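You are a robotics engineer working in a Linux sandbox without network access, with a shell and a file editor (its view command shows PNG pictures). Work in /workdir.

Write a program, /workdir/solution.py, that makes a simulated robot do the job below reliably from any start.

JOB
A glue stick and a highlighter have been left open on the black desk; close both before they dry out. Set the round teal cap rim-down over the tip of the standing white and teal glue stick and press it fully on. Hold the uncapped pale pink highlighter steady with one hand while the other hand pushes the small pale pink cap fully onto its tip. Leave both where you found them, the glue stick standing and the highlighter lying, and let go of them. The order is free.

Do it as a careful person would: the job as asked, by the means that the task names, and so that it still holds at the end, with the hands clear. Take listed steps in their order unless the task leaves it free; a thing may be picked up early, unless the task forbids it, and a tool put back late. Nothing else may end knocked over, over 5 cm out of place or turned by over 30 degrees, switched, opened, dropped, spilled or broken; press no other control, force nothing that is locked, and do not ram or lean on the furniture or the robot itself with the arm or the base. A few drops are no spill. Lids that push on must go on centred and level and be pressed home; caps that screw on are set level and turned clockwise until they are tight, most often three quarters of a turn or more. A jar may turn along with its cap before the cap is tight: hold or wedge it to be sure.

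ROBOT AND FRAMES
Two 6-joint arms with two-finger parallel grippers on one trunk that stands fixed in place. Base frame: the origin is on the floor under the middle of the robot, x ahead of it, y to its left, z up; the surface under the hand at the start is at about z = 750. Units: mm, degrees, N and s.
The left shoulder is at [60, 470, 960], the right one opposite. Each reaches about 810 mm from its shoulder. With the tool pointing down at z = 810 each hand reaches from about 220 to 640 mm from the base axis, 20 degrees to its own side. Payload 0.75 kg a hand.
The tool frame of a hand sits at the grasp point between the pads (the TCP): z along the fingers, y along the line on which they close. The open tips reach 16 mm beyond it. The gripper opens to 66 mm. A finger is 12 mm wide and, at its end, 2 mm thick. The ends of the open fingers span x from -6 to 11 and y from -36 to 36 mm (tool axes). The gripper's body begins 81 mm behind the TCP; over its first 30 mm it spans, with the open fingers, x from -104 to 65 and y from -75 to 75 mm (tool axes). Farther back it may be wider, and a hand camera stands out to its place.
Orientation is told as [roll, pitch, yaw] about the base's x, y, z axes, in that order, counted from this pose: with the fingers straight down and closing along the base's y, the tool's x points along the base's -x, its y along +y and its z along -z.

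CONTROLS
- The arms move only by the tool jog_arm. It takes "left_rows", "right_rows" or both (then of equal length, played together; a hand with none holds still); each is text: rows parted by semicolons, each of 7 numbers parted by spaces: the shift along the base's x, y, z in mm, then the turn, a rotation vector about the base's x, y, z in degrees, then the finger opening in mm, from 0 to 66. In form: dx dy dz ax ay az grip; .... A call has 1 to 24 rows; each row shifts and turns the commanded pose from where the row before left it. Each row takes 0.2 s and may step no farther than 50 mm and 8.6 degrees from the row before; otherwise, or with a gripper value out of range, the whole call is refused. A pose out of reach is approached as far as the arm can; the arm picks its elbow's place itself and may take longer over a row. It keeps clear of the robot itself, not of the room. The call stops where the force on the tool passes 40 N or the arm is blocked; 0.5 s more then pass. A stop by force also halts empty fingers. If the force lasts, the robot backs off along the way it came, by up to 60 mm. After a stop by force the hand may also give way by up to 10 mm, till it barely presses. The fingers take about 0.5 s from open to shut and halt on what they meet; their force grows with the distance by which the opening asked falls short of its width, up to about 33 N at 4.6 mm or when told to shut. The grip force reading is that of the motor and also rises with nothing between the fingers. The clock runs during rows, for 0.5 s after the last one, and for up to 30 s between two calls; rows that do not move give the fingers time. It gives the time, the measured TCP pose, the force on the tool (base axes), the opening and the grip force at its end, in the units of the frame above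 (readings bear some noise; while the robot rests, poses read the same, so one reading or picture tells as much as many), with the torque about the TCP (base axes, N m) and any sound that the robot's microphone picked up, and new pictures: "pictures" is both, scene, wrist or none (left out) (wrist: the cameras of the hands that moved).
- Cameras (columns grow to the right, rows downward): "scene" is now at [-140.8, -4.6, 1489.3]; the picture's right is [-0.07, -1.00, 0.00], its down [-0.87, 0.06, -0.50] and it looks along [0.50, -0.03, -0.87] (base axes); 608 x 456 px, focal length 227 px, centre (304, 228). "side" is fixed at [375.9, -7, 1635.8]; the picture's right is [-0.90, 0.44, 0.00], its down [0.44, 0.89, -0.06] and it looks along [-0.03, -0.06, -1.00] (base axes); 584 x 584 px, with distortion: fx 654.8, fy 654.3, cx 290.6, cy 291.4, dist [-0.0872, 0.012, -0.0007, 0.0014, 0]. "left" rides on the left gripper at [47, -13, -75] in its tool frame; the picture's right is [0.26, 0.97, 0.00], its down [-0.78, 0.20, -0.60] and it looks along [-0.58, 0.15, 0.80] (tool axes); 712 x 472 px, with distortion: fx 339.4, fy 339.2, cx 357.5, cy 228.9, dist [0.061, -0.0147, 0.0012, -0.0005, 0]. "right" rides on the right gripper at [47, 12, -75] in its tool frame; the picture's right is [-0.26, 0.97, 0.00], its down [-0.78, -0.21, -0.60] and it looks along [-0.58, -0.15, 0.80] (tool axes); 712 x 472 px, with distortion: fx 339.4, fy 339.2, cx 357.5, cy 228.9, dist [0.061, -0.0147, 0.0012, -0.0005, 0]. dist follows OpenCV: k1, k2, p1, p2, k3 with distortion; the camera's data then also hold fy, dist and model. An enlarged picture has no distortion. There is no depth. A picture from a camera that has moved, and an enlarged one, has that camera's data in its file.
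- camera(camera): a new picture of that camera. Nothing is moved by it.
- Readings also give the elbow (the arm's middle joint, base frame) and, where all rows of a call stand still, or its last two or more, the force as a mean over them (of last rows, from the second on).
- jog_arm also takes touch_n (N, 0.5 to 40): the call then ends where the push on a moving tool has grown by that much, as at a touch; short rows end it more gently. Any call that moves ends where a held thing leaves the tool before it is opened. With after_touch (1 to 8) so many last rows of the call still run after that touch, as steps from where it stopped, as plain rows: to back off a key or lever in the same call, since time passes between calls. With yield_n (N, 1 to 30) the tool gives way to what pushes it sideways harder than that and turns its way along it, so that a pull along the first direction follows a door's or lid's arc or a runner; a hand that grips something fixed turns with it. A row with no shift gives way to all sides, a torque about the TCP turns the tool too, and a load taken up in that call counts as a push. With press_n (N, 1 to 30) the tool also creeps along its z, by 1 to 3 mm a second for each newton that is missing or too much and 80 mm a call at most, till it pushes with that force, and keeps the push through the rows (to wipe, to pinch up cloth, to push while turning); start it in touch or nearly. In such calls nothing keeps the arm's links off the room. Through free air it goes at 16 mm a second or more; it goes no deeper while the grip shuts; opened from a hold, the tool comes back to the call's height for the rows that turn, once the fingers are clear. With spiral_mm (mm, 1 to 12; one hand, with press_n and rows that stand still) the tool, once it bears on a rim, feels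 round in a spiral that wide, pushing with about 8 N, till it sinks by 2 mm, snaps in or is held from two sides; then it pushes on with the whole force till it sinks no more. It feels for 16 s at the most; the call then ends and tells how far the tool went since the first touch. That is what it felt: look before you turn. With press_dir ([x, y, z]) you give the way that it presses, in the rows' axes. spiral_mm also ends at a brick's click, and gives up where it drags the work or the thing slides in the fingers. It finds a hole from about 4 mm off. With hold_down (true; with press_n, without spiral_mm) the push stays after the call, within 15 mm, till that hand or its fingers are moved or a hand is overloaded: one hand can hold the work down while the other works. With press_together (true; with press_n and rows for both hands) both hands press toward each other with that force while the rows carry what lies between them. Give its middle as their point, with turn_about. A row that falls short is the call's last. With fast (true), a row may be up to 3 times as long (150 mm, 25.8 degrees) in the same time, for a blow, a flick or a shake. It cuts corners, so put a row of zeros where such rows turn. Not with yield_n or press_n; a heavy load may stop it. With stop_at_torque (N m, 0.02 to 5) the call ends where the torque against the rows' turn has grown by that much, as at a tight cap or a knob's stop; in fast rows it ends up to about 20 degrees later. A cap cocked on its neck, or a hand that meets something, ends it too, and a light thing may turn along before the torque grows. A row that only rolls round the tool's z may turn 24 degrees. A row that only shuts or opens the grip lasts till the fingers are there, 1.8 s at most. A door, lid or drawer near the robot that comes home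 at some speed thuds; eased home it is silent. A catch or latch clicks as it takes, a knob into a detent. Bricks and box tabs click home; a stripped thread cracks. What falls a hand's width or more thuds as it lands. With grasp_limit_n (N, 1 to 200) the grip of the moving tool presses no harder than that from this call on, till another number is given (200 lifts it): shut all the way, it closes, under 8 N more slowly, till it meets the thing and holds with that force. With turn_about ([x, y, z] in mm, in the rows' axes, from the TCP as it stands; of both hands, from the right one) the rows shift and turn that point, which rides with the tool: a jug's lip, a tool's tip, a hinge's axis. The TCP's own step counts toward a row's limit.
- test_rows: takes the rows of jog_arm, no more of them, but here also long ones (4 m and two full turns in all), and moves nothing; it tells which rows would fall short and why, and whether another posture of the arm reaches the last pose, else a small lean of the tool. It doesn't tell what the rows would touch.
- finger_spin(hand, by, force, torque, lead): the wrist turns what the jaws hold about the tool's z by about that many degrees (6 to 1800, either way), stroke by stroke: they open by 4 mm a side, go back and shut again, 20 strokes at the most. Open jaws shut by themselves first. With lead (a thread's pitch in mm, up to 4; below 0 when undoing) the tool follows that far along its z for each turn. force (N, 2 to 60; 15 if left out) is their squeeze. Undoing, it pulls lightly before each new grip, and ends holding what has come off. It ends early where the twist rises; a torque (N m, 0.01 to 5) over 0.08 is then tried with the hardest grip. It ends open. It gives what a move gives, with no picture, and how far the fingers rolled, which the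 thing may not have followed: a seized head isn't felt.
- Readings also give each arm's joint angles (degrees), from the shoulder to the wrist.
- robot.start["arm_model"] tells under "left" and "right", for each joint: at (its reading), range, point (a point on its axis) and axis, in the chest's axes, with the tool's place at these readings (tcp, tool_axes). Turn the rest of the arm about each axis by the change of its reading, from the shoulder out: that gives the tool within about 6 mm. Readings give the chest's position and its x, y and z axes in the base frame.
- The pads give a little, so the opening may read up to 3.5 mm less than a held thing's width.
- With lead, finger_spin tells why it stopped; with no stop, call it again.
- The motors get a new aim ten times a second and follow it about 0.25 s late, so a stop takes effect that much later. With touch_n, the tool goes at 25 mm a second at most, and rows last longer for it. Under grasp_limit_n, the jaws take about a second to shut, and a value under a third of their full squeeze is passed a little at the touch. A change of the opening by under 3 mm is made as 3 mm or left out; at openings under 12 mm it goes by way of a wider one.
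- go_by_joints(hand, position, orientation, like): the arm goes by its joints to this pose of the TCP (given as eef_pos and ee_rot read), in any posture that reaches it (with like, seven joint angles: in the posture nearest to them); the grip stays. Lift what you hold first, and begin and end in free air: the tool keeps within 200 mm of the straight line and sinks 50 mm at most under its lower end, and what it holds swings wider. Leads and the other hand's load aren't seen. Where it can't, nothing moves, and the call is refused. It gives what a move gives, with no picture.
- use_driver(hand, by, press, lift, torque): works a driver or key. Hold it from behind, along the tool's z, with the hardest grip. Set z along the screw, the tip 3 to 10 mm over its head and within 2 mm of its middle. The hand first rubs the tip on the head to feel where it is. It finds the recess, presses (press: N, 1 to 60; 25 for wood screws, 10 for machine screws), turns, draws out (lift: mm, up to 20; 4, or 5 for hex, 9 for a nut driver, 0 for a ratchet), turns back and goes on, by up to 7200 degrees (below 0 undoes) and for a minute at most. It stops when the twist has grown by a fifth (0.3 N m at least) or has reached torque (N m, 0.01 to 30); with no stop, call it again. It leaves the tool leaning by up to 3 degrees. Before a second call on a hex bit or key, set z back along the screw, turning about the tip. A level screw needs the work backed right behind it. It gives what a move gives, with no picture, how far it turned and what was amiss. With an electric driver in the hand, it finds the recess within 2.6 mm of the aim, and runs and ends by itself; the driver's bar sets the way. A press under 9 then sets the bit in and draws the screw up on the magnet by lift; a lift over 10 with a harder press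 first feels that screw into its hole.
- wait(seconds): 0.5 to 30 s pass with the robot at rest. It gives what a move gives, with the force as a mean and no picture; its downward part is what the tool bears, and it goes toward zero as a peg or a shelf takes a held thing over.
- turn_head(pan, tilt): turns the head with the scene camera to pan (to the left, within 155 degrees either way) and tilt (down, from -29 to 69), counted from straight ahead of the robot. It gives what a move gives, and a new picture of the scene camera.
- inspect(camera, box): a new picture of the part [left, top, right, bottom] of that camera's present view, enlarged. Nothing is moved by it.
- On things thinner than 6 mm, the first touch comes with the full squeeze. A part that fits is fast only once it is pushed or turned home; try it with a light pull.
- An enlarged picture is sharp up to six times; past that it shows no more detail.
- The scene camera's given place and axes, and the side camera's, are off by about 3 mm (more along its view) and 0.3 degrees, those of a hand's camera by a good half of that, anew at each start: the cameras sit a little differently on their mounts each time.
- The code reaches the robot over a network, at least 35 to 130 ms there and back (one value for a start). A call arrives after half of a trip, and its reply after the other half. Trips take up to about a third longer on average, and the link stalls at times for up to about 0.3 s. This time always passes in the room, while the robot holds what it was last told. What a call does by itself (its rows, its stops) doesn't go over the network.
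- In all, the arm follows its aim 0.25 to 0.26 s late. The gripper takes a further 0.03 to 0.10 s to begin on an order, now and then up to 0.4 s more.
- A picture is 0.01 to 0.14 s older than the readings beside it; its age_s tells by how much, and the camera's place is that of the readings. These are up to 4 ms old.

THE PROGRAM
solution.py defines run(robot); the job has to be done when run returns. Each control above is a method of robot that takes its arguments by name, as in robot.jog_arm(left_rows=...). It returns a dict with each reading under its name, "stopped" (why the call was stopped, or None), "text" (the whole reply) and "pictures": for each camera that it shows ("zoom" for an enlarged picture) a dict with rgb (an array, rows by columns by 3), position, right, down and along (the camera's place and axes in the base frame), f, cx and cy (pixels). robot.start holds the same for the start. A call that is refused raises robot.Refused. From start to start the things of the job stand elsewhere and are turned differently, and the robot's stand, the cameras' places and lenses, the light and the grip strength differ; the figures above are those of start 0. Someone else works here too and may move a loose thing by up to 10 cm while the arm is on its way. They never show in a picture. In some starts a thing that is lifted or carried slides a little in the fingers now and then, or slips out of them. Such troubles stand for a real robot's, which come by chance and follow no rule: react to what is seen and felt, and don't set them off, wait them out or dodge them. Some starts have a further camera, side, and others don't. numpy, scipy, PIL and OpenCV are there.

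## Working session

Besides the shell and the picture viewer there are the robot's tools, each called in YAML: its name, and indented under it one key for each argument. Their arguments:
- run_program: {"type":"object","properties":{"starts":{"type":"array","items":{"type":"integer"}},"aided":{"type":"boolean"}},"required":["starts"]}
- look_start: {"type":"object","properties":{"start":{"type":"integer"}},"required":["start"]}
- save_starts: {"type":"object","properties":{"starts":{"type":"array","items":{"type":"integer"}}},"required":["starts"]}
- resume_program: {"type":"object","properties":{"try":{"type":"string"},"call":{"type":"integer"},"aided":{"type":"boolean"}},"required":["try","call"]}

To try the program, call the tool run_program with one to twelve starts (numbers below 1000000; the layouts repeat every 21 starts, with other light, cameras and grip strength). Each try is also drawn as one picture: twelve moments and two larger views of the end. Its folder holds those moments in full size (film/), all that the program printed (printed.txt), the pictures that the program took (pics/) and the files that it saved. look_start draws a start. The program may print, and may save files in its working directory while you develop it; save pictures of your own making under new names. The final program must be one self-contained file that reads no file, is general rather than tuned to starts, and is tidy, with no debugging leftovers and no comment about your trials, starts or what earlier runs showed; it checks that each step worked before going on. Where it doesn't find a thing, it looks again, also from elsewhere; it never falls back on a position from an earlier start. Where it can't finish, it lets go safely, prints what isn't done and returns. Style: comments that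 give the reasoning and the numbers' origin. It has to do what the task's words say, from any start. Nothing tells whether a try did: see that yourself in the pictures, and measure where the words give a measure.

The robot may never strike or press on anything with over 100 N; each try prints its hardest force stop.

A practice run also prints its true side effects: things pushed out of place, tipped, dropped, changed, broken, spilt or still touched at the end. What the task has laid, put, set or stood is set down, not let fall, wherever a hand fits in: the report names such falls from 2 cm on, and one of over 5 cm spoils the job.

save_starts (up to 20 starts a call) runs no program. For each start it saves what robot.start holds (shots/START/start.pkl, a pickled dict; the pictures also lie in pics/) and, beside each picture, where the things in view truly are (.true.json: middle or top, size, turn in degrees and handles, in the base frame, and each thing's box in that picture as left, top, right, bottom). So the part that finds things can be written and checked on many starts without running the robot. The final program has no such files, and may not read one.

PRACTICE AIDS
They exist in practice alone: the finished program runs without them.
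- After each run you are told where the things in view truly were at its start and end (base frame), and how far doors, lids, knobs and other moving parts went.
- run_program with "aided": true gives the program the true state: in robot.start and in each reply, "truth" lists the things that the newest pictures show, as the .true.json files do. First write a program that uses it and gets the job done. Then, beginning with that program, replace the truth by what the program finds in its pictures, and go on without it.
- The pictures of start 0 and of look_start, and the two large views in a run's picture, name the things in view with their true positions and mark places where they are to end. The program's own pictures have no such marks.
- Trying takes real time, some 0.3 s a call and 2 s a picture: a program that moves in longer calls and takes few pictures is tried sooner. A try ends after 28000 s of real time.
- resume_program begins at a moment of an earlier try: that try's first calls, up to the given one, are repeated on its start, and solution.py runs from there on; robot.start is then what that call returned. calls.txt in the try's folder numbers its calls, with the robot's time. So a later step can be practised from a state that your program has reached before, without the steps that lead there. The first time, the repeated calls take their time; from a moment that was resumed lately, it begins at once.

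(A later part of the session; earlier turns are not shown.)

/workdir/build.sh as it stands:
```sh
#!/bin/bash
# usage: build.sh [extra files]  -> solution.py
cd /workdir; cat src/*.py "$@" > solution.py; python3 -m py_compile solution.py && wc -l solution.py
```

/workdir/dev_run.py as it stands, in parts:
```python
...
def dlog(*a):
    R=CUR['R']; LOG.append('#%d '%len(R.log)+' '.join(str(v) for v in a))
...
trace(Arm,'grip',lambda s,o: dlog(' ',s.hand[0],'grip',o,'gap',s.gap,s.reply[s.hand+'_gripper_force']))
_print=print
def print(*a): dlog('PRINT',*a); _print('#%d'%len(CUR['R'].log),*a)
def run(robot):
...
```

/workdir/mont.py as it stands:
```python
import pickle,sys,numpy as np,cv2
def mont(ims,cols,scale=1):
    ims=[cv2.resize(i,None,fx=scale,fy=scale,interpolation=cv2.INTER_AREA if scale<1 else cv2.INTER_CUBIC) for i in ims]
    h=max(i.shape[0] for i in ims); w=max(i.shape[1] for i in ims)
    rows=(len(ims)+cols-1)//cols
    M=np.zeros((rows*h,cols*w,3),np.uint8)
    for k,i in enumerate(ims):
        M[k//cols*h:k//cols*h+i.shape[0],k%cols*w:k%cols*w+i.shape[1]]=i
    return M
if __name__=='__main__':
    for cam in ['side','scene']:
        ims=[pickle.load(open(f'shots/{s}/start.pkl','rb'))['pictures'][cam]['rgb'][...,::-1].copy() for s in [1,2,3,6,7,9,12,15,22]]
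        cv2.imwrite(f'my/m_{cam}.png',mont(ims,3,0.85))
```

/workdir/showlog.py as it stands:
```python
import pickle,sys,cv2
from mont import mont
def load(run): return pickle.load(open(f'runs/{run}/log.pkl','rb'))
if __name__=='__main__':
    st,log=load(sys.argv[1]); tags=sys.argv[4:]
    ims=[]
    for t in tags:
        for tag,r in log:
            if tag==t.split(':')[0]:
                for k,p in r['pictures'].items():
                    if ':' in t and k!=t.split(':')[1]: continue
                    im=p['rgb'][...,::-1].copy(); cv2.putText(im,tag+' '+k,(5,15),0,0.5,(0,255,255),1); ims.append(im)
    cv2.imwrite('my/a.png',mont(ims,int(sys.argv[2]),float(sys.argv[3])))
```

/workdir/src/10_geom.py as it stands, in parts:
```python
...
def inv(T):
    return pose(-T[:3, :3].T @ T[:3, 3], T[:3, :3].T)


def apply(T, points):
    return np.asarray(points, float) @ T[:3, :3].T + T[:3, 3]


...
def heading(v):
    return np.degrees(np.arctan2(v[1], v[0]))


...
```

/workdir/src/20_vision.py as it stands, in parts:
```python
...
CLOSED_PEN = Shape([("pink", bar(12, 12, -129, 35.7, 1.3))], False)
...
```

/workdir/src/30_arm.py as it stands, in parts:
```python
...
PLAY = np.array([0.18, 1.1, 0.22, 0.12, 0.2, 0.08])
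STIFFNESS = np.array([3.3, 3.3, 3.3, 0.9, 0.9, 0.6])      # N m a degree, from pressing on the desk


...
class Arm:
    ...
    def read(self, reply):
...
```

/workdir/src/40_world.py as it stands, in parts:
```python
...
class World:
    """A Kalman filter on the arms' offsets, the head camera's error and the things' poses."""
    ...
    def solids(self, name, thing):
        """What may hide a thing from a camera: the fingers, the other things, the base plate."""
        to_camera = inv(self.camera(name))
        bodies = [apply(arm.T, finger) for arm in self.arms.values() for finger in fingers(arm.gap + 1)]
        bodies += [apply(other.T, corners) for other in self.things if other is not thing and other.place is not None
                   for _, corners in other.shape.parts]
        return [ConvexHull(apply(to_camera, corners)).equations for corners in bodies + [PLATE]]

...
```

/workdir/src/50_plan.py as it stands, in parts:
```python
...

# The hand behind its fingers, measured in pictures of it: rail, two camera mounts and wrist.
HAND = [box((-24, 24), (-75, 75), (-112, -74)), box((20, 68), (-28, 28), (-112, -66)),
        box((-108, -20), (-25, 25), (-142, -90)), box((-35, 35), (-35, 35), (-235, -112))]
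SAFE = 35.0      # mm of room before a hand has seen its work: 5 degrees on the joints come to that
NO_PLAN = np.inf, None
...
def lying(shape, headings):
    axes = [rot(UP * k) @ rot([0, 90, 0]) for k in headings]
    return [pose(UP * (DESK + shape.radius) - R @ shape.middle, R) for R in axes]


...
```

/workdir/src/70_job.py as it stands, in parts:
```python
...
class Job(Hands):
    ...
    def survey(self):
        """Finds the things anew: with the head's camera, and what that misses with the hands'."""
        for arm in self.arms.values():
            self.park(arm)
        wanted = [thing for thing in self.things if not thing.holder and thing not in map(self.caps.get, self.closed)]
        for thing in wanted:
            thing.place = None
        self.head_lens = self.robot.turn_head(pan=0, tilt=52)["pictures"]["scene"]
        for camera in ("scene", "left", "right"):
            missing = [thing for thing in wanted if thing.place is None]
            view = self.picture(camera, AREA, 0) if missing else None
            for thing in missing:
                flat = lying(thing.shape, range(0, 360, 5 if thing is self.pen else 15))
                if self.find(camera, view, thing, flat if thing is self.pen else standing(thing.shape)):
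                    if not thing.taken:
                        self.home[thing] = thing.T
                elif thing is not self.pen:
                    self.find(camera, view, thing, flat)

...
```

View /workdir/runs/020_start1/film.png

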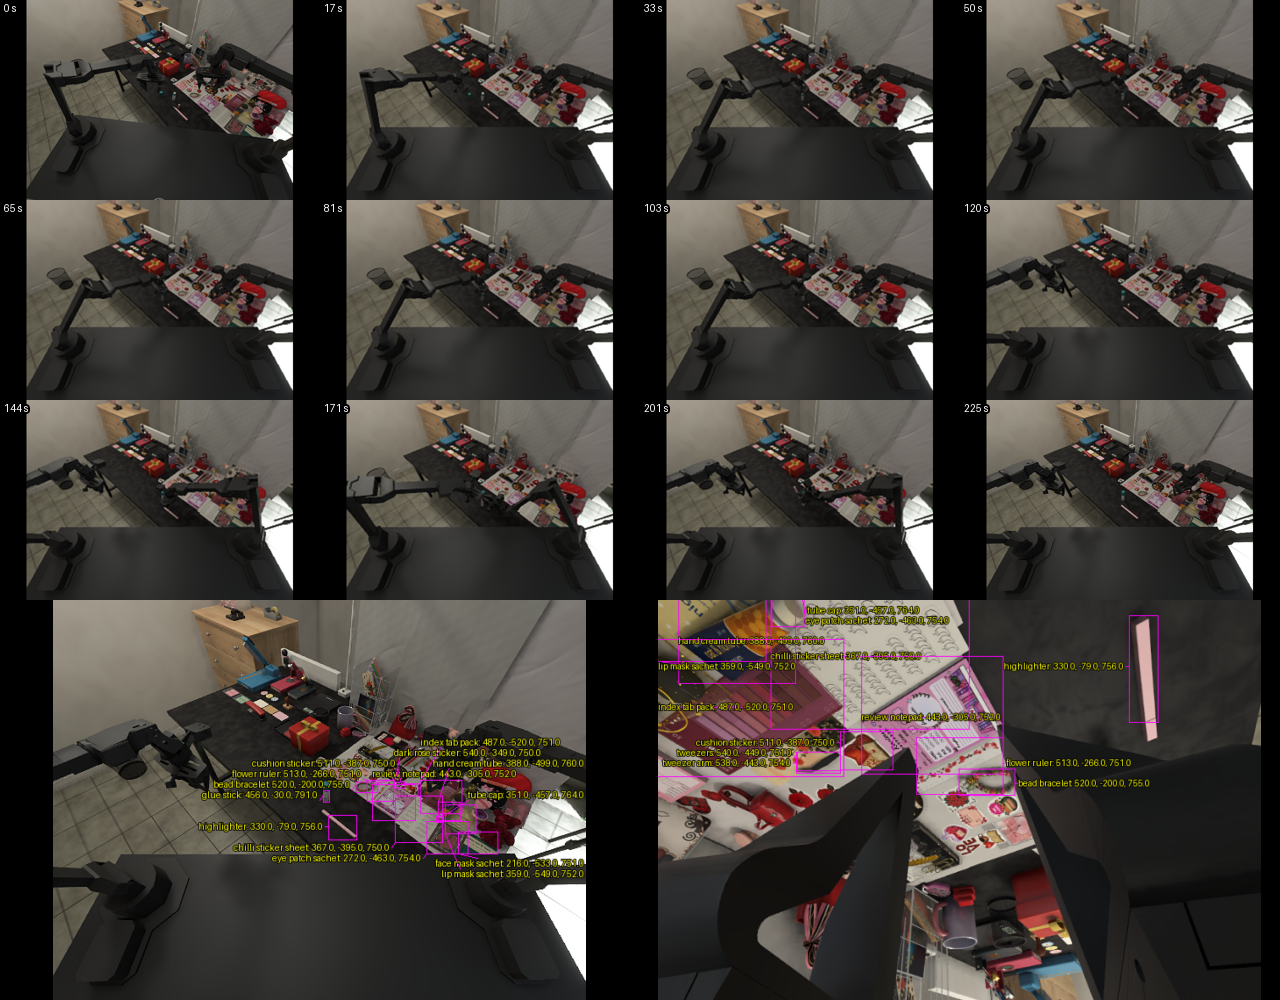

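```bash
cd /workdir && cat showfits.py devlib.py && python3 showfits.py 020_start1 2 1.0 24 33 85 136
```

```text
from devlib import *
# usage: showfits.py RUN cols scale n n n ...   (call numbers; none = all)
st,log=load(sys.argv[1]); want=[int(v) for v in sys.argv[4:]]; ims=[]
for k,(tag,r) in enumerate(log,1):
    if want and k not in want: continue
    for cam,p in r['pictures'].items():
        im=p['rgb'][...,::-1].copy()
        if 'fits' in r:
            v=View(p)
            for f in r['fits']:
                sh=Shape(f["shape"],"teal" in [c for c,_ in f["shape"]]); im=draw(v,sh,f['C'],f['solids'],im)
            if '-m' in __import__('os').environ.get('OPT',''):
                g=np.stack(np.meshgrid(np.arange(0,v.size[0],8),np.arange(0,v.size[1],8)),-1).reshape(-1,2)
                P=np.c_[(g-v.centre)/v.f,np.ones(len(g))]*400
                for u in g[hidden(P,r['fits'][0]['solids'][:4])]: im[u[1],u[0]]=(255,255,0)
        cv2.putText(im,'#%d '%k+' '.join('%.2f'%f['share'] for f in r.get('fits',[])),(5,22),0,0.8,(0,255,255),2); ims.append(im)
cv2.imwrite('my/a.png',mont(ims,int(sys.argv[2]),float(sys.argv[3])))
import glob,pickle,sys,time
for _f in sorted(glob.glob('/workdir/src/*.py')): exec(compile(open(_f).read(),_f,'exec'))
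from showlog import load
from mont import mont
np.set_printoptions(precision=2,suppress=True,linewidth=170)
SH={'glue stick':STICK,'glue stick cap':TEAL_CAP,'highlighter':PEN,'highlighter cap':PINK_CAP}
def true_pose(t):
    c=np.array(t['centre'])
    if t['name']=='highlighter':
        R=rot([0,0,t['yaw']+90])@rot([0,90,0]); return pose(c+R[:,2]*53.5,R)
    return pose([c[0],c[1],750],rot([0,0,t['yaw']]))
def draw(view,shape,C,solids=(),im=None,col=(0,255,255)):
    im=np.ascontiguousarray(view.rgb[...,::-1]).astype(np.uint8) if im is None else im
    try:
        l=Outline(view,shape,C,solids,5)
        at,iv,ok=find_edges(view,l,C,3)
    except Exception: return im
    for u,a,o in zip(view.pixels(apply(C,l.points)),at,ok):
        cv2.circle(im,tuple(int(v) for v in u*16),12,(0,255,0) if o and np.linalg.norm(u-a)<1.2 else (0,0,255),-1,cv2.LINE_AA,4)
    return im
def plot(series,w=620,h=150,title=''):
    im=np.full((h,w,3),255,np.uint8); lo=min(np.nanmin(s) for s in series); hi=max(np.nanmax(s) for s in series)+1e-9
    cols=[(200,80,0),(0,100,255),(0,160,0),(160,0,160)]
    for s,c in zip(series,cols):
        pts=np.c_[45+np.arange(len(s))*(w-50)/max(1,len(s)-1),h-8-(np.array(s)-lo)/(hi-lo)*(h-16)]
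        cv2.polylines(im,[(pts*16).astype(np.int32)],False,c,1,cv2.LINE_AA,4)
        for p in pts: cv2.circle(im,tuple(int(v*16) for v in p),24,c,-1,cv2.LINE_AA,4)
    cv2.putText(im,'%.2f'%hi,(0,12),0,.4,(0,0,0)); cv2.putText(im,'%.2f'%lo,(0,h-4),0,.4,(0,0,0)); cv2.putText(im,title,(0,h//2),0,.4,(0,0,0))
    return im
```

View /workdir/my/a.png

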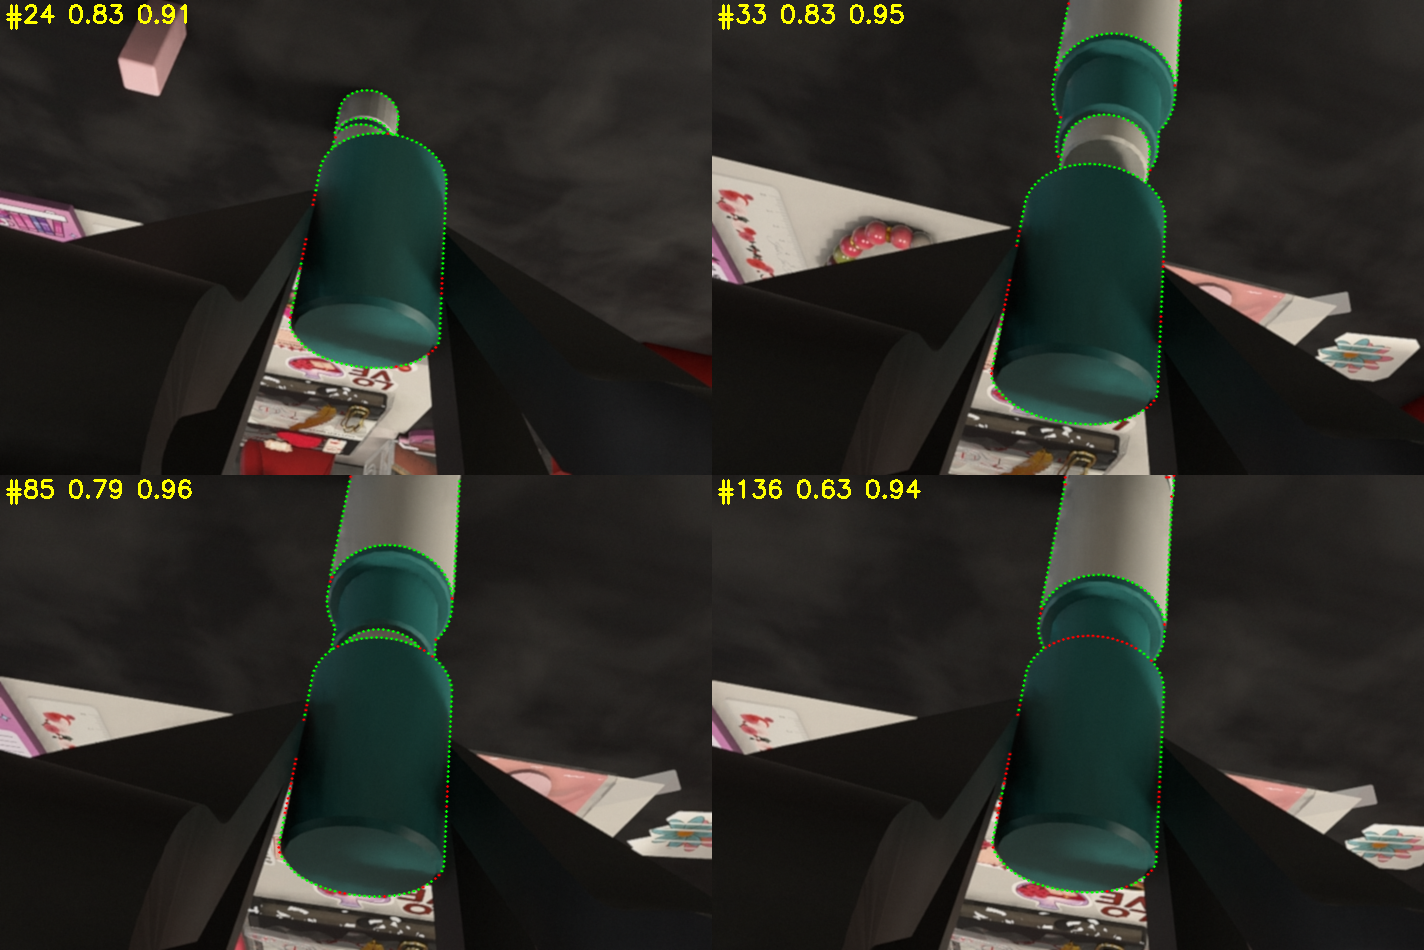

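```bash
cd /workdir && python3 - <<'EOF'
import re
p='src/70_job.py'; s=open(p).read()
s=s.replace('''                flat = lying(thing.shape, range(0, 360, 5 if thing is self.pen else 15))
''','''                headings = np.arange(0, 360, 5 if thing is self.pen else 15)
                if thing.shape is CLOSED_PEN:      # its ends look alike: it points much as it did
                    headings = heading(self.home[thing][:3, 2]) + np.arange(-90, 90, 5)
                flat = lying(thing.shape, headings)
''')
open(p,'w').write(s)
p='src/40_world.py'; s=open(p).read()
s=s.replace('''        bodies += [apply(other.T, corners) for other in self.things''','''        bodies += [apply(arm.T, piece) for arm in self.arms.values() if arm.hand != name for piece in HAND]
        bodies += [apply(other.T, corners) for other in self.things''')
s=s.replace("What may hide a thing from a camera: the fingers, the other","What may hide a thing from a camera: the hands, the other")
open(p,'w').write(s)
p='src/50_plan.py'; s=open(p).read()
h=s[s.index('# The hand behind its fingers'):s.index('SAFE = 35')]
s=s.replace(h,''); open(p,'w').write(s)
p='src/30_arm.py'; s=open(p).read()
s=s.replace('''from pressing on the desk
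''','''from pressing on the desk
'''+h); open(p,'w').write(s)
p='dev_run.py'; s=open(p).read()
s=s.replace("_print=print\n",'''_look=World.look
def rimtxt(W,cap,base):
    D=inv(base.T)@cap.T; return 'RIM %s tilt %s'%(np.round(D[:3,3]-[0,0,base.seat],1),np.round(np.degrees(D[:2,2]),1))
def dev_look(W,name,things,points=None,**k):
    r=_look(W,name,things,points,**k)
    if points is not None and len(things)==2 and things[0].holder:
        cap,base=things; dlog('    ',name[0],rimtxt(W,cap,base))
        if SCENE2 and name==cap.holder.hand and base is W.stick:
            keep=W.P.copy(),W.head_error.copy(),[a.offset.copy() for a in W.arms.values()],[t.place for t in W.things]
            _look(W,'scene',things,points,least=0.5); dlog('     s',rimtxt(W,cap,base))
            W.P,W.head_error=keep[:2]
            for a,o in zip(W.arms.values(),keep[2]): a.offset=o
            for t,p in zip(W.things,keep[3]): t.place=p
    return r
World.look=dev_look; SCENE2=True
_print=print
''')
open(p,'w').write(s)
EOF
./build.sh dev_run.py
```

```text
1300 solution.py
```

run_program:
  starts: [3,5,6,7,8,9]
  aided: true

```text
start 3: the program ran to its end; ended at 342 s after 420 calls; force stops 0; side effects: none; picture: runs/021_start3/film.png
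truly, at the start (base frame, mm): glue stick middle [465.0, -106.0, 791.0], turned 4.0 degrees; highlighter middle [329.0, -152.0, 756.0], turned -45.0 degrees; glue stick cap middle [488.0, 7.0, 767.0], turned -135.0 degrees; highlighter cap middle [382.0, -141.0, 768.0], turned -135.0 degrees; bead bracelet middle [520.0, -271.0, 755.0], turned -135.0 degrees; review notepad middle [443.0, -376.0, 752.0], turned -134.0 degrees; blossom note pack middle [627.0, -175.0, 751.0], turned -135.0 degrees; flower ruler middle [513.0, -337.0, 751.0], turned -134.0 degrees; reading sticker middle [574.0, -229.0, 750.0], turned -135.0 degrees; torn sticker middle [684.0, -86.0, 750.0], turned -123.0 degrees
truly, at the end (base frame, mm): glue stick middle [469.0, -101.0, 791.0], turned -8.0 degrees; highlighter middle [333.0, -146.0, 756.0], turned -45.0 degrees; review notepad middle [443.0, -376.0, 752.0], turned -134.0 degrees; chilli sticker sheet middle [367.0, -466.0, 750.0], its own corners [[345.0, -359.0, 750.0], [260.0, -448.0, 751.0], [389.0, -572.0, 750.0], [474.0, -483.0, 750.0]], 100% lying open; tube cap middle [351.0, -527.0, 764.0], turned 42.0 degrees; glue stick cap middle [469.0, -101.0, 830.0], turned -141.0 degrees; flower ruler middle [513.0, -337.0, 751.0], turned -134.0 degrees; eye patch sachet middle [272.0, -534.0, 754.0], turned -130.0 degrees; bead bracelet middle [520.0, -271.0, 755.0], turned -135.0 degrees; highlighter cap middle [384.0, -95.0, 756.0], turned 135.0 degrees; cushion sticker middle [511.0, -457.0, 750.0], turned -135.0 degrees; hand cream tube middle [388.0, -569.0, 760.0], turned 42.0 degrees; dark rose sticker middle [540.0, -419.0, 750.0], turned -135.0 degrees; bouquet sticker middle [573.0, -312.0, 750.0], turned -135.0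 degrees; reading sticker middle [574.0, -229.0, 750.0], turned -135.0 degrees; face mask sachet middle [216.0, -604.0, 751.0], turned -133.0 degrees
#278 Beginning anew: the right arm cannot get there (it found no way there; nothing moved).
real 607s cpu 77s

start 5: the program ran to its end; ended at 169 s after 186 calls; force stops 0; side effects: none; picture: runs/021_start5/film.png
truly, at the start (base frame, mm): glue stick middle [469.0, 9.0, 791.0], turned 88.0 degrees; highlighter middle [329.0, -81.0, 756.0], turned -45.0 degrees; highlighter cap middle [382.0, -71.0, 768.0], turned -135.0 degrees; glue stick cap middle [488.0, 78.0, 767.0], turned -135.0 degrees; bead bracelet middle [520.0, -200.0, 755.0], turned -135.0 degrees; review notepad middle [443.0, -305.0, 752.0], turned -134.0 degrees; flower ruler middle [513.0, -266.0, 751.0], turned -134.0 degrees; reading sticker middle [574.0, -158.0, 750.0], turned -135.0 degrees; bouquet sticker middle [573.0, -241.0, 750.0], turned -135.0 degrees; blossom note pack middle [626.0, -104.0, 751.0], turned -135.0 degrees; chilli sticker sheet middle [367.0, -395.0, 750.0], its own corners [[345.0, -289.0, 750.0], [260.0, -377.0, 751.0], [389.0, -501.0, 750.0], [474.0, -413.0, 750.0]], 100% lying open; library card sticker middle [613.0, -203.0, 750.0], turned -135.0 degrees; dark rose sticker middle [540.0, -349.0, 750.0], turned -135.0 degrees; cushion sticker middle [511.0, -387.0, 750.0], turned -135.0 degrees; coffee sticker middle [669.0, -146.0, 751.0], turned -135.0 degrees; tube cap middle [351.0, -457.0, 764.0], turned 42.0 degrees
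truly, at the end (base frame, mm): glue stick middle [468.0, 8.0, 791.0], turned 89.0 degrees; highlighter middle [332.0, -77.0, 756.0], turned -45.0 degrees; chilli sticker sheet middle [367.0, -395.0, 750.0], its own corners [[345.0, -289.0, 750.0], [260.0, -377.0, 751.0], [389.0, -501.0, 750.0], [474.0, -413.0, 750.0]], 100% lying open; tube cap middle [351.0, -457.0, 764.0], turned 42.0 degrees; eye patch sachet middle [272.0, -463.0, 754.0], turned -130.0 degrees; review notepad middle [443.0, -305.0, 752.0], turned -134.0 degrees; hand cream tube middle [388.0, -499.0, 760.0], turned 42.0 degrees; face mask sachet middle [216.0, -533.0, 751.0], turned -133.0 degrees; cushion sticker middle [511.0, -387.0, 750.0], turned -135.0 degrees; flower ruler middle [513.0, -266.0, 751.0], turned -134.0 degrees; lip mask sachet middle [359.0, -549.0, 752.0], turned -134.0 degrees; dark rose sticker middle [540.0, -349.0, 750.0], turned -135.0 degrees; bead bracelet middle [520.0, -200.0, 755.0], turned -135.0 degrees; index tab pack middle [487.0, -520.0, 751.0], turned -136.0 degrees; tweezer arm middle [538.0, -443.0, 754.0], turned to -0.0 degrees (shut 0.0, open 3.0); tweezers middle [540.0, -449.0, 751.0], turned -42.0 degrees
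truly, parts that move: tweezer arm turns from 0 (shut) to 3 (open) degrees: -0 at the start, -0 to -0 on the way, -0 at the end
real 288s cpu 38s

start 6: the program ran to its end; ended at 232 s after 248 calls; force stops 0; side effects: none; picture: runs/021_start6/film.png
truly, at the start (base frame, mm): glue stick middle [324.0, -20.0, 791.0], turned -61.0 degrees; highlighter middle [294.0, -116.0, 756.0], turned -45.0 degrees; highlighter cap middle [347.0, -106.0, 768.0], turned -135.0 degrees; bead bracelet middle [485.0, -236.0, 755.0], turned -135.0 degrees; reading sticker middle [539.0, -193.0, 750.0], turned -135.0 degrees; flower ruler middle [477.0, -302.0, 751.0], turned -134.0 degrees; review notepad middle [408.0, -340.0, 752.0], turned -134.0 degrees; bouquet sticker middle [537.0, -277.0, 750.0], turned -135.0 degrees; glue stick cap middle [453.0, 43.0, 767.0], turned -135.0 degrees; blossom note pack middle [591.0, -140.0, 751.0], turned -135.0 degrees; library card sticker middle [577.0, -238.0, 750.0], turned -135.0 degrees; coffee sticker middle [634.0, -181.0, 751.0], turned -135.0 degrees; dark rose sticker middle [505.0, -384.0, 750.0], turned -135.0 degrees; potion sticker middle [632.0, -256.0, 750.0], turned -135.0 degrees; chilli sticker sheet middle [332.0, -430.0, 750.0], its own corners [[310.0, -324.0, 750.0], [225.0, -413.0, 751.0], [354.0, -537.0, 750.0], [439.0, -448.0, 750.0]], 100% lying open; cushion sticker middle [476.0, -422.0, 750.0], turned -135.0 degrees
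truly, at the end (base frame, mm): glue stick middle [327.0, -24.0, 791.0], turned -61.0 degrees; highlighter middle [295.0, -113.0, 756.0], turned -45.0 degrees; review notepad middle [408.0, -340.0, 752.0], turned -134.0 degrees; chilli sticker sheet middle [332.0, -430.0, 750.0], its own corners [[310.0, -324.0, 750.0], [225.0, -413.0, 751.0], [354.0, -537.0, 750.0], [439.0, -448.0, 750.0]], 100% lying open; tube cap middle [316.0, -492.0, 764.0], turned 42.0 degrees; flower ruler middle [477.0, -302.0, 751.0], turned -134.0 degrees; eye patch sachet middle [237.0, -498.0, 754.0], turned -130.0 degrees; bead bracelet middle [485.0, -236.0, 755.0], turned -135.0 degrees; cushion sticker middle [476.0, -422.0, 750.0], turned -135.0 degrees; hand cream tube middle [353.0, -534.0, 760.0], turned 42.0 degrees; dark rose sticker middle [505.0, -384.0, 750.0], turned -135.0 degrees; glue stick cap middle [327.0, -24.0, 830.0], turned -151.0 degrees; bouquet sticker middle [537.0, -277.0, 750.0], turned -135.0 degrees; tweezer arm middle [503.0, -479.0, 754.0], turned to -0.0 degrees (shut 0.0, open 3.0); tweezers middle [504.0, -484.0, 751.0], turned -42.0 degrees; highlighter cap middle [346.0, -63.0, 756.0], turned 135.0 degrees
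truly, parts that move: tweezer arm turns from 0 (shut) to 3 (open) degrees: -0 at the start, -0 to -0 on the way, -0 at the end
real 371s cpu 47s

start 7: the program ran to its end; ended at 633 s after 626 calls; force stops 0; side effects: none; picture: runs/021_start7/film.png
truly, at the start (base frame, mm): glue stick middle [396.0, -3.0, 791.0], turned -84.0 degrees; highlighter middle [258.0, -81.0, 756.0], turned -45.0 degrees; highlighter cap middle [311.0, -71.0, 768.0], turned -135.0 degrees; glue stick cap middle [417.0, 78.0, 767.0], turned -135.0 degrees; bead bracelet middle [450.0, -200.0, 755.0], turned -135.0 degrees; reading sticker middle [504.0, -158.0, 750.0], turned -135.0 degrees; flower ruler middle [442.0, -266.0, 751.0], turned -134.0 degrees; review notepad middle [372.0, -305.0, 752.0], turned -134.0 degrees; blossom note pack middle [556.0, -105.0, 751.0], turned -135.0 degrees; bouquet sticker middle [502.0, -241.0, 750.0], turned -135.0 degrees; library card sticker middle [542.0, -203.0, 750.0], turned -135.0 degrees; coffee sticker middle [599.0, -146.0, 751.0], turned -135.0 degrees; dark rose sticker middle [470.0, -349.0, 750.0], turned -135.0 degrees; potion sticker middle [596.0, -220.0, 750.0], turned -135.0 degrees; chilli sticker sheet middle [296.0, -395.0, 750.0], its own corners [[275.0, -289.0, 750.0], [189.0, -377.0, 751.0], [318.0, -501.0, 750.0], [404.0, -413.0, 750.0]], 100% lying open; cushion sticker middle [441.0, -387.0, 750.0], turned -135.0 degrees
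truly, at the end (base frame, mm): glue stick middle [398.0, -5.0, 791.0], turned -85.0 degrees; highlighter middle [267.0, -58.0, 756.0], turned -46.0 degrees; review notepad middle [372.0, -305.0, 752.0], turned -134.0 degrees; chilli sticker sheet middle [296.0, -395.0, 750.0], its own corners [[275.0, -289.0, 750.0], [189.0, -377.0, 751.0], [318.0, -501.0, 750.0], [404.0, -413.0, 750.0]], 100% lying open; tube cap middle [281.0, -457.0, 764.0], turned 42.0 degrees; flower ruler middle [442.0, -266.0, 751.0], turned -134.0 degrees; cushion sticker middle [441.0, -387.0, 750.0], turned -135.0 degrees; hand cream tube middle [318.0, -499.0, 760.0], turned 42.0 degrees; dark rose sticker middle [470.0, -349.0, 750.0], turned -135.0 degrees; eye patch sachet middle [201.0, -463.0, 754.0], turned -130.0 degrees; bead bracelet middle [450.0, -200.0, 755.0], turned -135.0 degrees; tweezer arm middle [468.0, -443.0, 754.0], turned to -0.0 degrees (shut 0.0, open 3.0); tweezers middle [469.0, -449.0, 751.0], turned -42.0 degrees; highlighter cap middle [320.0, -92.0, 768.0], turned -135.0 degrees; rose bookmark middle [459.0, -469.0, 751.0], its own corners [[415.0, -401.0, 751.0], [387.0, -431.0, 750.0], [503.0, -536.0, 750.0], [530.0, -506.0, 750.0]], 100% lying open; bouquet sticker middle [502.0, -241.0, 750.0], turned -135.0 degrees
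truly, parts that move: tweezer arm turns from 0 (shut) to 3 (open) degrees: -0 at the start, -0 to -0 on the way, -0 at the end
#203 Beginning anew: the right arm cannot get there (it found no way there; nothing moved).
#284 Beginning anew: the right arm cannot get there (it found no way there; nothing moved).
#366 Beginning anew: the right arm cannot get there (it found no way there; nothing moved).
#442 Beginning anew: the highlighter slipped out of the right hand.
#507 Beginning anew: the right arm cannot get there (it found no way there; nothing moved).
#581 Beginning anew: the right arm cannot get there (it found no way there; nothing moved).
#621 Not done: the highlighter is not closed.
real 955s cpu 96s

start 8: the program ran to its end; ended at 154 s after 201 calls; force stops 0; side effects: none; picture: runs/021_start8/film.png
truly, at the start (base frame, mm): glue stick middle [436.0, -18.0, 791.0], turned 130.0 degrees; highlighter middle [364.0, -116.0, 756.0], turned -45.0 degrees; glue stick cap middle [523.0, 43.0, 767.0], turned -135.0 degrees; highlighter cap middle [417.0, -106.0, 768.0], turned -135.0 degrees; review notepad middle [479.0, -340.0, 752.0], turned -134.0 degrees; bead bracelet middle [556.0, -236.0, 755.0], turned -135.0 degrees; flower ruler middle [548.0, -302.0, 751.0], turned -134.0 degrees; blossom note pack middle [662.0, -140.0, 751.0], turned -135.0 degrees; chilli sticker sheet middle [402.0, -430.0, 750.0], its own corners [[381.0, -324.0, 750.0], [295.0, -413.0, 751.0], [424.0, -537.0, 750.0], [510.0, -448.0, 750.0]], 100% lying open; reading sticker middle [610.0, -193.0, 750.0], turned -135.0 degrees
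truly, at the end (base frame, mm): glue stick middle [436.0, -17.0, 791.0], turned 131.0 degrees; highlighter middle [364.0, -116.0, 756.0], turned -45.0 degrees; chilli sticker sheet middle [402.0, -430.0, 750.0], its own corners [[381.0, -324.0, 750.0], [295.0, -413.0, 751.0], [424.0, -537.0, 750.0], [510.0, -448.0, 750.0]], 100% lying open; eye patch sachet middle [307.0, -498.0, 754.0], turned -130.0 degrees; tube cap middle [387.0, -492.0, 764.0], turned 42.0 degrees; review notepad middle [479.0, -340.0, 752.0], turned -134.0 degrees; hand cream tube middle [424.0, -534.0, 760.0], turned 42.0 degrees; highlighter cap middle [417.0, -106.0, 768.0], turned -135.0 degrees; face mask sachet middle [251.0, -568.0, 751.0], turned -133.0 degrees; flower ruler middle [548.0, -302.0, 751.0], turned -134.0 degrees; cushion sticker middle [547.0, -422.0, 750.0], turned -135.0 degrees; lip mask sachet middle [394.0, -584.0, 752.0], turned -134.0 degrees; bead bracelet middle [556.0, -236.0, 755.0], turned -135.0 degrees; dark rose sticker middle [576.0, -384.0, 750.0], turned -135.0 degrees; glue stick cap middle [436.0, -17.0, 830.0], turned -131.0 degrees; index tab pack middle [522.0, -556.0, 751.0], turned -136.0 degrees
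#171 Beginning anew: there is no safe way to take the pink cap.
#176 Beginning anew: there is no safe way to take the pink cap.
#181 Beginning anew: there is no safe way to take the pink cap.
#186 Beginning anew: there is no safe way to take the pink cap.
#191 Beginning anew: there is no safe way to take the pink cap.
#196 Beginning anew: there is no safe way to take the pink cap.
#201 Not done: the highlighter is not closed.
real 308s cpu 70s

start 9: the program ran to its end; ended at 570 s after 630 calls; force stops 0; side effects: none; picture: runs/021_start9/film.png
truly, at the start (base frame, mm): glue stick middle [531.0, -23.0, 791.0], turned -115.0 degrees; highlighter middle [329.0, -81.0, 756.0], turned -45.0 degrees; highlighter cap middle [382.0, -71.0, 768.0], turned -135.0 degrees; review notepad middle [443.0, -305.0, 752.0], turned -134.0 degrees; bead bracelet middle [520.0, -200.0, 755.0], turned -135.0 degrees; flower ruler middle [513.0, -266.0, 751.0], turned -134.0 degrees; reading sticker middle [574.0, -158.0, 750.0], turned -135.0 degrees; bouquet sticker middle [573.0, -242.0, 750.0], turned -135.0 degrees; chilli sticker sheet middle [367.0, -395.0, 750.0], its own corners [[345.0, -289.0, 750.0], [260.0, -377.0, 751.0], [389.0, -502.0, 750.0], [474.0, -413.0, 750.0]], 100% lying open; dark rose sticker middle [540.0, -349.0, 750.0], turned -135.0 degrees; library card sticker middle [612.0, -203.0, 750.0], turned -135.0 degrees; cushion sticker middle [511.0, -387.0, 750.0], turned -135.0 degrees; blossom note pack middle [626.0, -105.0, 751.0], turned -135.0 degrees; tube cap middle [351.0, -457.0, 764.0], turned 42.0 degrees; glue stick cap middle [488.0, 78.0, 767.0], turned -135.0 degrees; book coaster middle [604.0, -347.0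, 752.0], turned -135.0 degrees
truly, at the end (base frame, mm): glue stick middle [533.0, -24.0, 791.0], turned -117.0 degrees; highlighter middle [338.0, -76.0, 756.0], turned -44.0 degrees; chilli sticker sheet middle [367.0, -395.0, 750.0], its own corners [[345.0, -289.0, 750.0], [260.0, -377.0, 751.0], [389.0, -502.0, 750.0], [474.0, -413.0, 750.0]], 100% lying open; tube cap middle [351.0, -457.0, 764.0], turned 42.0 degrees; eye patch sachet middle [272.0, -463.0, 754.0], turned -130.0 degrees; review notepad middle [443.0, -305.0, 752.0], turned -134.0 degrees; hand cream tube middle [388.0, -499.0, 760.0], turned 42.0 degrees; cushion sticker middle [511.0, -387.0, 750.0], turned -135.0 degrees; flower ruler middle [513.0, -266.0, 751.0], turned -134.0 degrees; face mask sachet middle [216.0, -533.0, 751.0], turned -133.0 degrees; lip mask sachet middle [359.0, -549.0, 752.0], turned -134.0 degrees; dark rose sticker middle [540.0, -349.0, 750.0], turned -135.0 degrees; highlighter cap middle [401.0, -85.0, 768.0], turned -136.0 degrees; bead bracelet middle [520.0, -200.0, 755.0], turned -135.0 degrees; index tab pack middle [487.0, -520.0, 751.0], turned -136.0 degrees; tweezer arm middle [538.0, -443.0, 754.0], turned to -0.0 degrees (shut 0.0, open 3.0)
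truly, parts that move: tweezer arm turns from 0 (shut) to 3 (open) degrees: -0 at the start, -0 to -0 on the way, -0 at the end
#224 Beginning anew: the right arm cannot get there (it found no way there; nothing moved).
#294 Beginning anew: the right arm cannot get there (it found no way there; nothing moved).
#366 Beginning anew: the right arm cannot get there (it found no way there; nothing moved).
#449 Beginning anew: the highlighter slipped out of the right hand.
#509 Beginning anew: the right arm cannot get there (it found no way there; nothing moved).
#588 Beginning anew: the right arm cannot get there (it found no way there; nothing moved).
#625 Not done: the highlighter is not closed.
real 869s cpu 103s
```

```bash
cd /workdir && d(){ cut -c1-190 runs/$1/dev.txt | sed 's/  */ /g'; }; for r in 021_start3 021_start7 021_start9; do echo == $r; d $r | grep -B6 -m1 PRINT; done; tail -3 runs/021_start7/calls.txt | cut -c1-200; sed -n 201,205p runs/021_start7/calls.txt | cut -c1-260
```

```text
== 021_start3
#272 r go [ 354.6 -128.9 769.3] err [ 0.5 0.8 0.5 0. -0.1 0.4] F [-5.4 -8.8 11.7] gap 31.3 
#273 r highlighter ok 0.95 n209 [ 0.2 0.5 -0.5] [-0.2 0.2 0.2] doubt [1.8 0.6] err [ 0.5 -2.2 0. ] tilt 90
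#274 r grip 0 gap 10.8 31.6
#275 r highlighter ok 0.97 n177 [ 1.2 0.1 -0.1] [-0. 0.4 -0.4] doubt [2.8 2.1] err [-0.2 -3.3 0.5] tilt 90
#275 > travel right
#276 r go [ 357.7 -121.9 936.1] err [ 3. 5.5 -3.9 0.3 0.2 -0.8] F [ 0. -0.9 -7.3] gap 10.8 
#278 PRINT Beginning anew: the right arm cannot get there (it found no way there; nothing moved).
== 021_start7
#197 r go [282.4 -56.8 769.4] err [-0.8 -0.7 0.6 -0.1 0.1 -0.2] F [-10.2 -14.5 10.5] gap 32.0 
#198 r highlighter ok 0.92 n215 [ 0.2 -0.4 0.1] [ 0.2 0. -0. ] doubt [1.7 0.8] err [ 0.7 0.3 -0. ] tilt 90
#199 r grip 0 gap 10.8 33.0
#200 r highlighter ok 0.96 n181 [-4.5 1.4 0.6] [0.1 0.3 0.9] doubt [2.9 2.1] err [0.1 1.2 0.4] tilt 90
#200 > travel right
#201 r go [ 290.3 -53.7 1033.3] err [ 4.2 5.2 -6.7 -0.3 0.2 -0.1] F [-0.6 0.6 -7.4] gap 10.8 
#203 PRINT Beginning anew: the right arm cannot get there (it found no way there; nothing moved).
== 021_start9
#218 r go [354.2 -59.1 768.3] err [ 1.7 -0.1 -0.6 -0.1 -0.2 0. ] F [ -7.2 -13.1 1.5] gap 32.0 
#219 r highlighter ok 0.93 n204 [-0.4 0.2 0.4] [0.3 0.2 0.2] doubt [2. 0.9] err [-1.1 -2.4 0. ] tilt 90
#220 r grip 0 gap 10.8 33.0
#221 r highlighter ok 0.89 n186 [-0.6 1.3 0.8] [ 0.1 -0.2 0.4] doubt [2.8 2.1] err [-1.9 -2.9 0.4] tilt 90
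#221 > travel right
#222 r go [356.1 -53. 932.8] err [ 2.6 4.9 -7.2 0. 0. -0.1] F [ 1.6 -0.2 -8.3] gap 10.8 
#224 PRINT Beginning anew: the right arm cannot get there (it found no way there; nothing moved).
619 626.9 s inspect
620 630.6 s inspect
621 633.0 s inspect
201 159.9 s jog_arm
202 161.7 s go_by_joints
203 163.5 s go_by_joints
204 165.4 s go_by_joints
205 167.0 s go_by_joints
```

```bash
cd /workdir && d(){ cut -c1-190 runs/$1/dev.txt | sed 's/  */ /g'; }; d 021_start7 | grep -B22 -A12 'slipped' | cut -c1-150; d 021_start9 | grep -B12 -A3 'slipped' | cut -c1-150
```

```text
#423 > pick right highlighter
#424 r grip 32.0 gap 31.7 0.1
#424 > travel right
#425 r swung [275.1 -64.7 866. ] q [63. 23.4 96.5 -2.4 52.8 25.6] off [ 0.2 -0.1 -0.2 -1.1 0.6 -5. ] t 411.7
#426 r go [276.1 -57.1 867.7] err [-0.6 1.8 -0.2 0.1 0.1 0.1] F [ -5.8 -13.9 0.4] gap 31.7 
#427 r highlighter ok 0.96 n247 [ 0.5 -1.4 4.3] [-1.3 -0.7 -1.3] doubt [20.2 4.4] err [-0.1 0.5 -0. ] tilt 90
#428 r go [279.9 -52.2 824.8] err [-1.4 2.1 3.6 0.1 0.1 0.2] F [1.2 2.2 5.4] gap 31.7 
#429 r go [281.2 -54.6 818.7] err [-0.1 -0.3 -2.5 0.2 -0. 0. ] F [-0.3 2.4 6.6] gap 31.7 
#430 r highlighter ok 0.98 n233 [-2.2 3. -2.9] [1. 0.4 1.6] doubt [3.6 1.1] err [-0.1 0.6 -0. ] tilt 90
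#431 r go [283.4 -54.1 792.9] err [-0.5 -2.4 -3.6 -0.3 -0. 0. ] F [ -6.8 -10.6 4.3] gap 31.7 
#432 r go [285.7 -50.9 794.9] err [ 1.8 0.8 -1.6 0.2 -0.1 0.1] F [-4.2 -4.9 -4.3] gap 31.7 
#433 r go [285.9 -50.8 795.4] err [ 2. 0.9 -1.1 0.2 -0. 0.1] F [ 5.5 8.5 -6.9] gap 31.7 
#434 r go [283.8 -52.8 794.2] err [-0.1 -1.1 -2.3 -0.1 0.2 0.1] F [ 7.1 12.5 -9.3] gap 31.7 
#435 r highlighter ok 0.96 n228 [ 0.2 -0. -0.8] [0.9 0.3 0.2] doubt [1.9 0.9] err [-0. 0.6 0. ] tilt 90
#436 r go [284.3 -53. 769.7] err [-2.3 -4. 0.9 -0.6 0.1 -0.4] F [ -6.9 -12.3 6.6] gap 31.7 
#437 r go [285.2 -48.7 769.5] err [-1.5 0.3 0.7 0.1 0. -0.1] F [ -7.4 -12.8 5.8] gap 31.7 
#438 r go [286.1 -47.7 769.5] err [-0.6 1.3 0.7 0.1 0. 0.1] F [ -8.8 -15. 7.1] gap 31.7 
#439 r highlighter ok 0.90 n211 [0.1 0.3 0. ] [0.3 0.2 0.1] doubt [1.8 0.8] err [-0. 0.6 0. ] tilt 90
#440 r grip 0 gap 10.8 32.7
#441 r highlighter ok 0.97 n177 [ 2.7 -0.6 -0.1] [ 0.1 0.5 -0.9] doubt [2.8 2.1] err [0.8 0.2 0.4] tilt 90
#441 > travel right
#442 !! None stopped in row 6 (right hand): the held thing left the tool; the commanded pose is now the measured one
#442 PRINT Beginning anew: the highlighter slipped out of the right hand.
#442 > recover
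#443 r grip 45 gap 45.0 0.0
#443 > travel right
#444 r swung [ 306.8 -321.4 1004. ] q [ 30.3 -18.8 121.1 1.9 67.3 5.2] off [ 0.1 -0.1 -0.2 -0.9 0.5 -5.2] t 429.2
#444 > put_back left
#444 > travel left
#446 l swung [315.7 -72.4 872.7] q [ 69.4 40.9 67.7 -15.6 49.5 32.5] off [-1.5 -0.1 -0.4 3.5 1.6 -4.2] t 432.2
#446 > lower left
#447 l pink cap ok 0.84 n126 [ 0.1 -1.5 0.8] [-0.3 0. -0.4] doubt [1. 1.1] err [-0.9 -0.1 0.4] tilt 1
#448 l go [318.7 -79.2 801.1] err [ 0.7 0.9 0. -0.2 -0.1 0.4] F [-0.2 1. 5.2] gap 10.8 
#449 l go [318. -79.5 794.6] err [-0. 0.6 -1.5 -0. -0.2 -0.2] F [-4.8 16.2 4.6] gap 10.8 
#450 l go [317.6 -82.1 792.7] err [-0.4 -2. 1.6 -0.8 -0.1 -0.2] F [-2.1 1.1 6.7] gap 10.8 
#439 r highlighter ok 0.97 n235 [-1.4 1.2 -1.3] [0.8 0.4 0.9] doubt [3.4 1.1] err [-0.4 -2. 0. ] tilt 90
#440 r go [350.7 -60.6 797.7] err [-2.5 -1.6 1.2 -0.4 -0.2 0. ] F [ -9.9 -12.1 3.8] gap 31.7 
#441 r go [352.7 -59.6 795.2] err [-0.5 -0.6 -1.3 0.1 0.5 0.1] F [ -9.7 -12.7 4.4] gap 31.7 
#442 r highlighter ok 0.94 n227 [-0.3 0.1 0.2] [ 0.5 -0.1 0.1] doubt [2. 0.9] err [-0.4 -2. 0. ] tilt 90
#443 r go [356.7 -58.4 768.7] err [ 0.7 -2.2 -0.1 -0.1 0. -0.2] F [ -7.9 -13.3 4.9] gap 31.7 
#444 r go [357.7 -56.6 768.7] err [ 1.7 -0.4 -0.1 0.2 -0. -0.3] F [-10.2 -14.2 4.1] gap 31.7 
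#445 r go [355.9 -55.9 768.6] err [-0.1 0.3 -0.2 -0.1 0. -0.1] F [-5.9 -8.8 2.6] gap 31.7 
#446 r highlighter ok 0.94 n208 [-0.4 -0.2 0.1] [0.2 0.2 0.2] doubt [1.9 0.8] err [-0.3 -2. 0. ] tilt 90
#447 r grip 0 gap 10.8 32.6
#448 r highlighter ok 0.90 n194 [0.1 0.6 0.4] [0.2 0.2 0.8] doubt [2.8 2.1] err [-0.9 -2.4 -0.1] tilt 90
#448 > travel right
#449 !! None stopped in row 5 (right hand): the held thing left the tool; the commanded pose is now the measured one
#449 PRINT Beginning anew: the highlighter slipped out of the right hand.
#449 > recover
#450 r grip 45 gap 45.4 0.1
#450 > travel right
```

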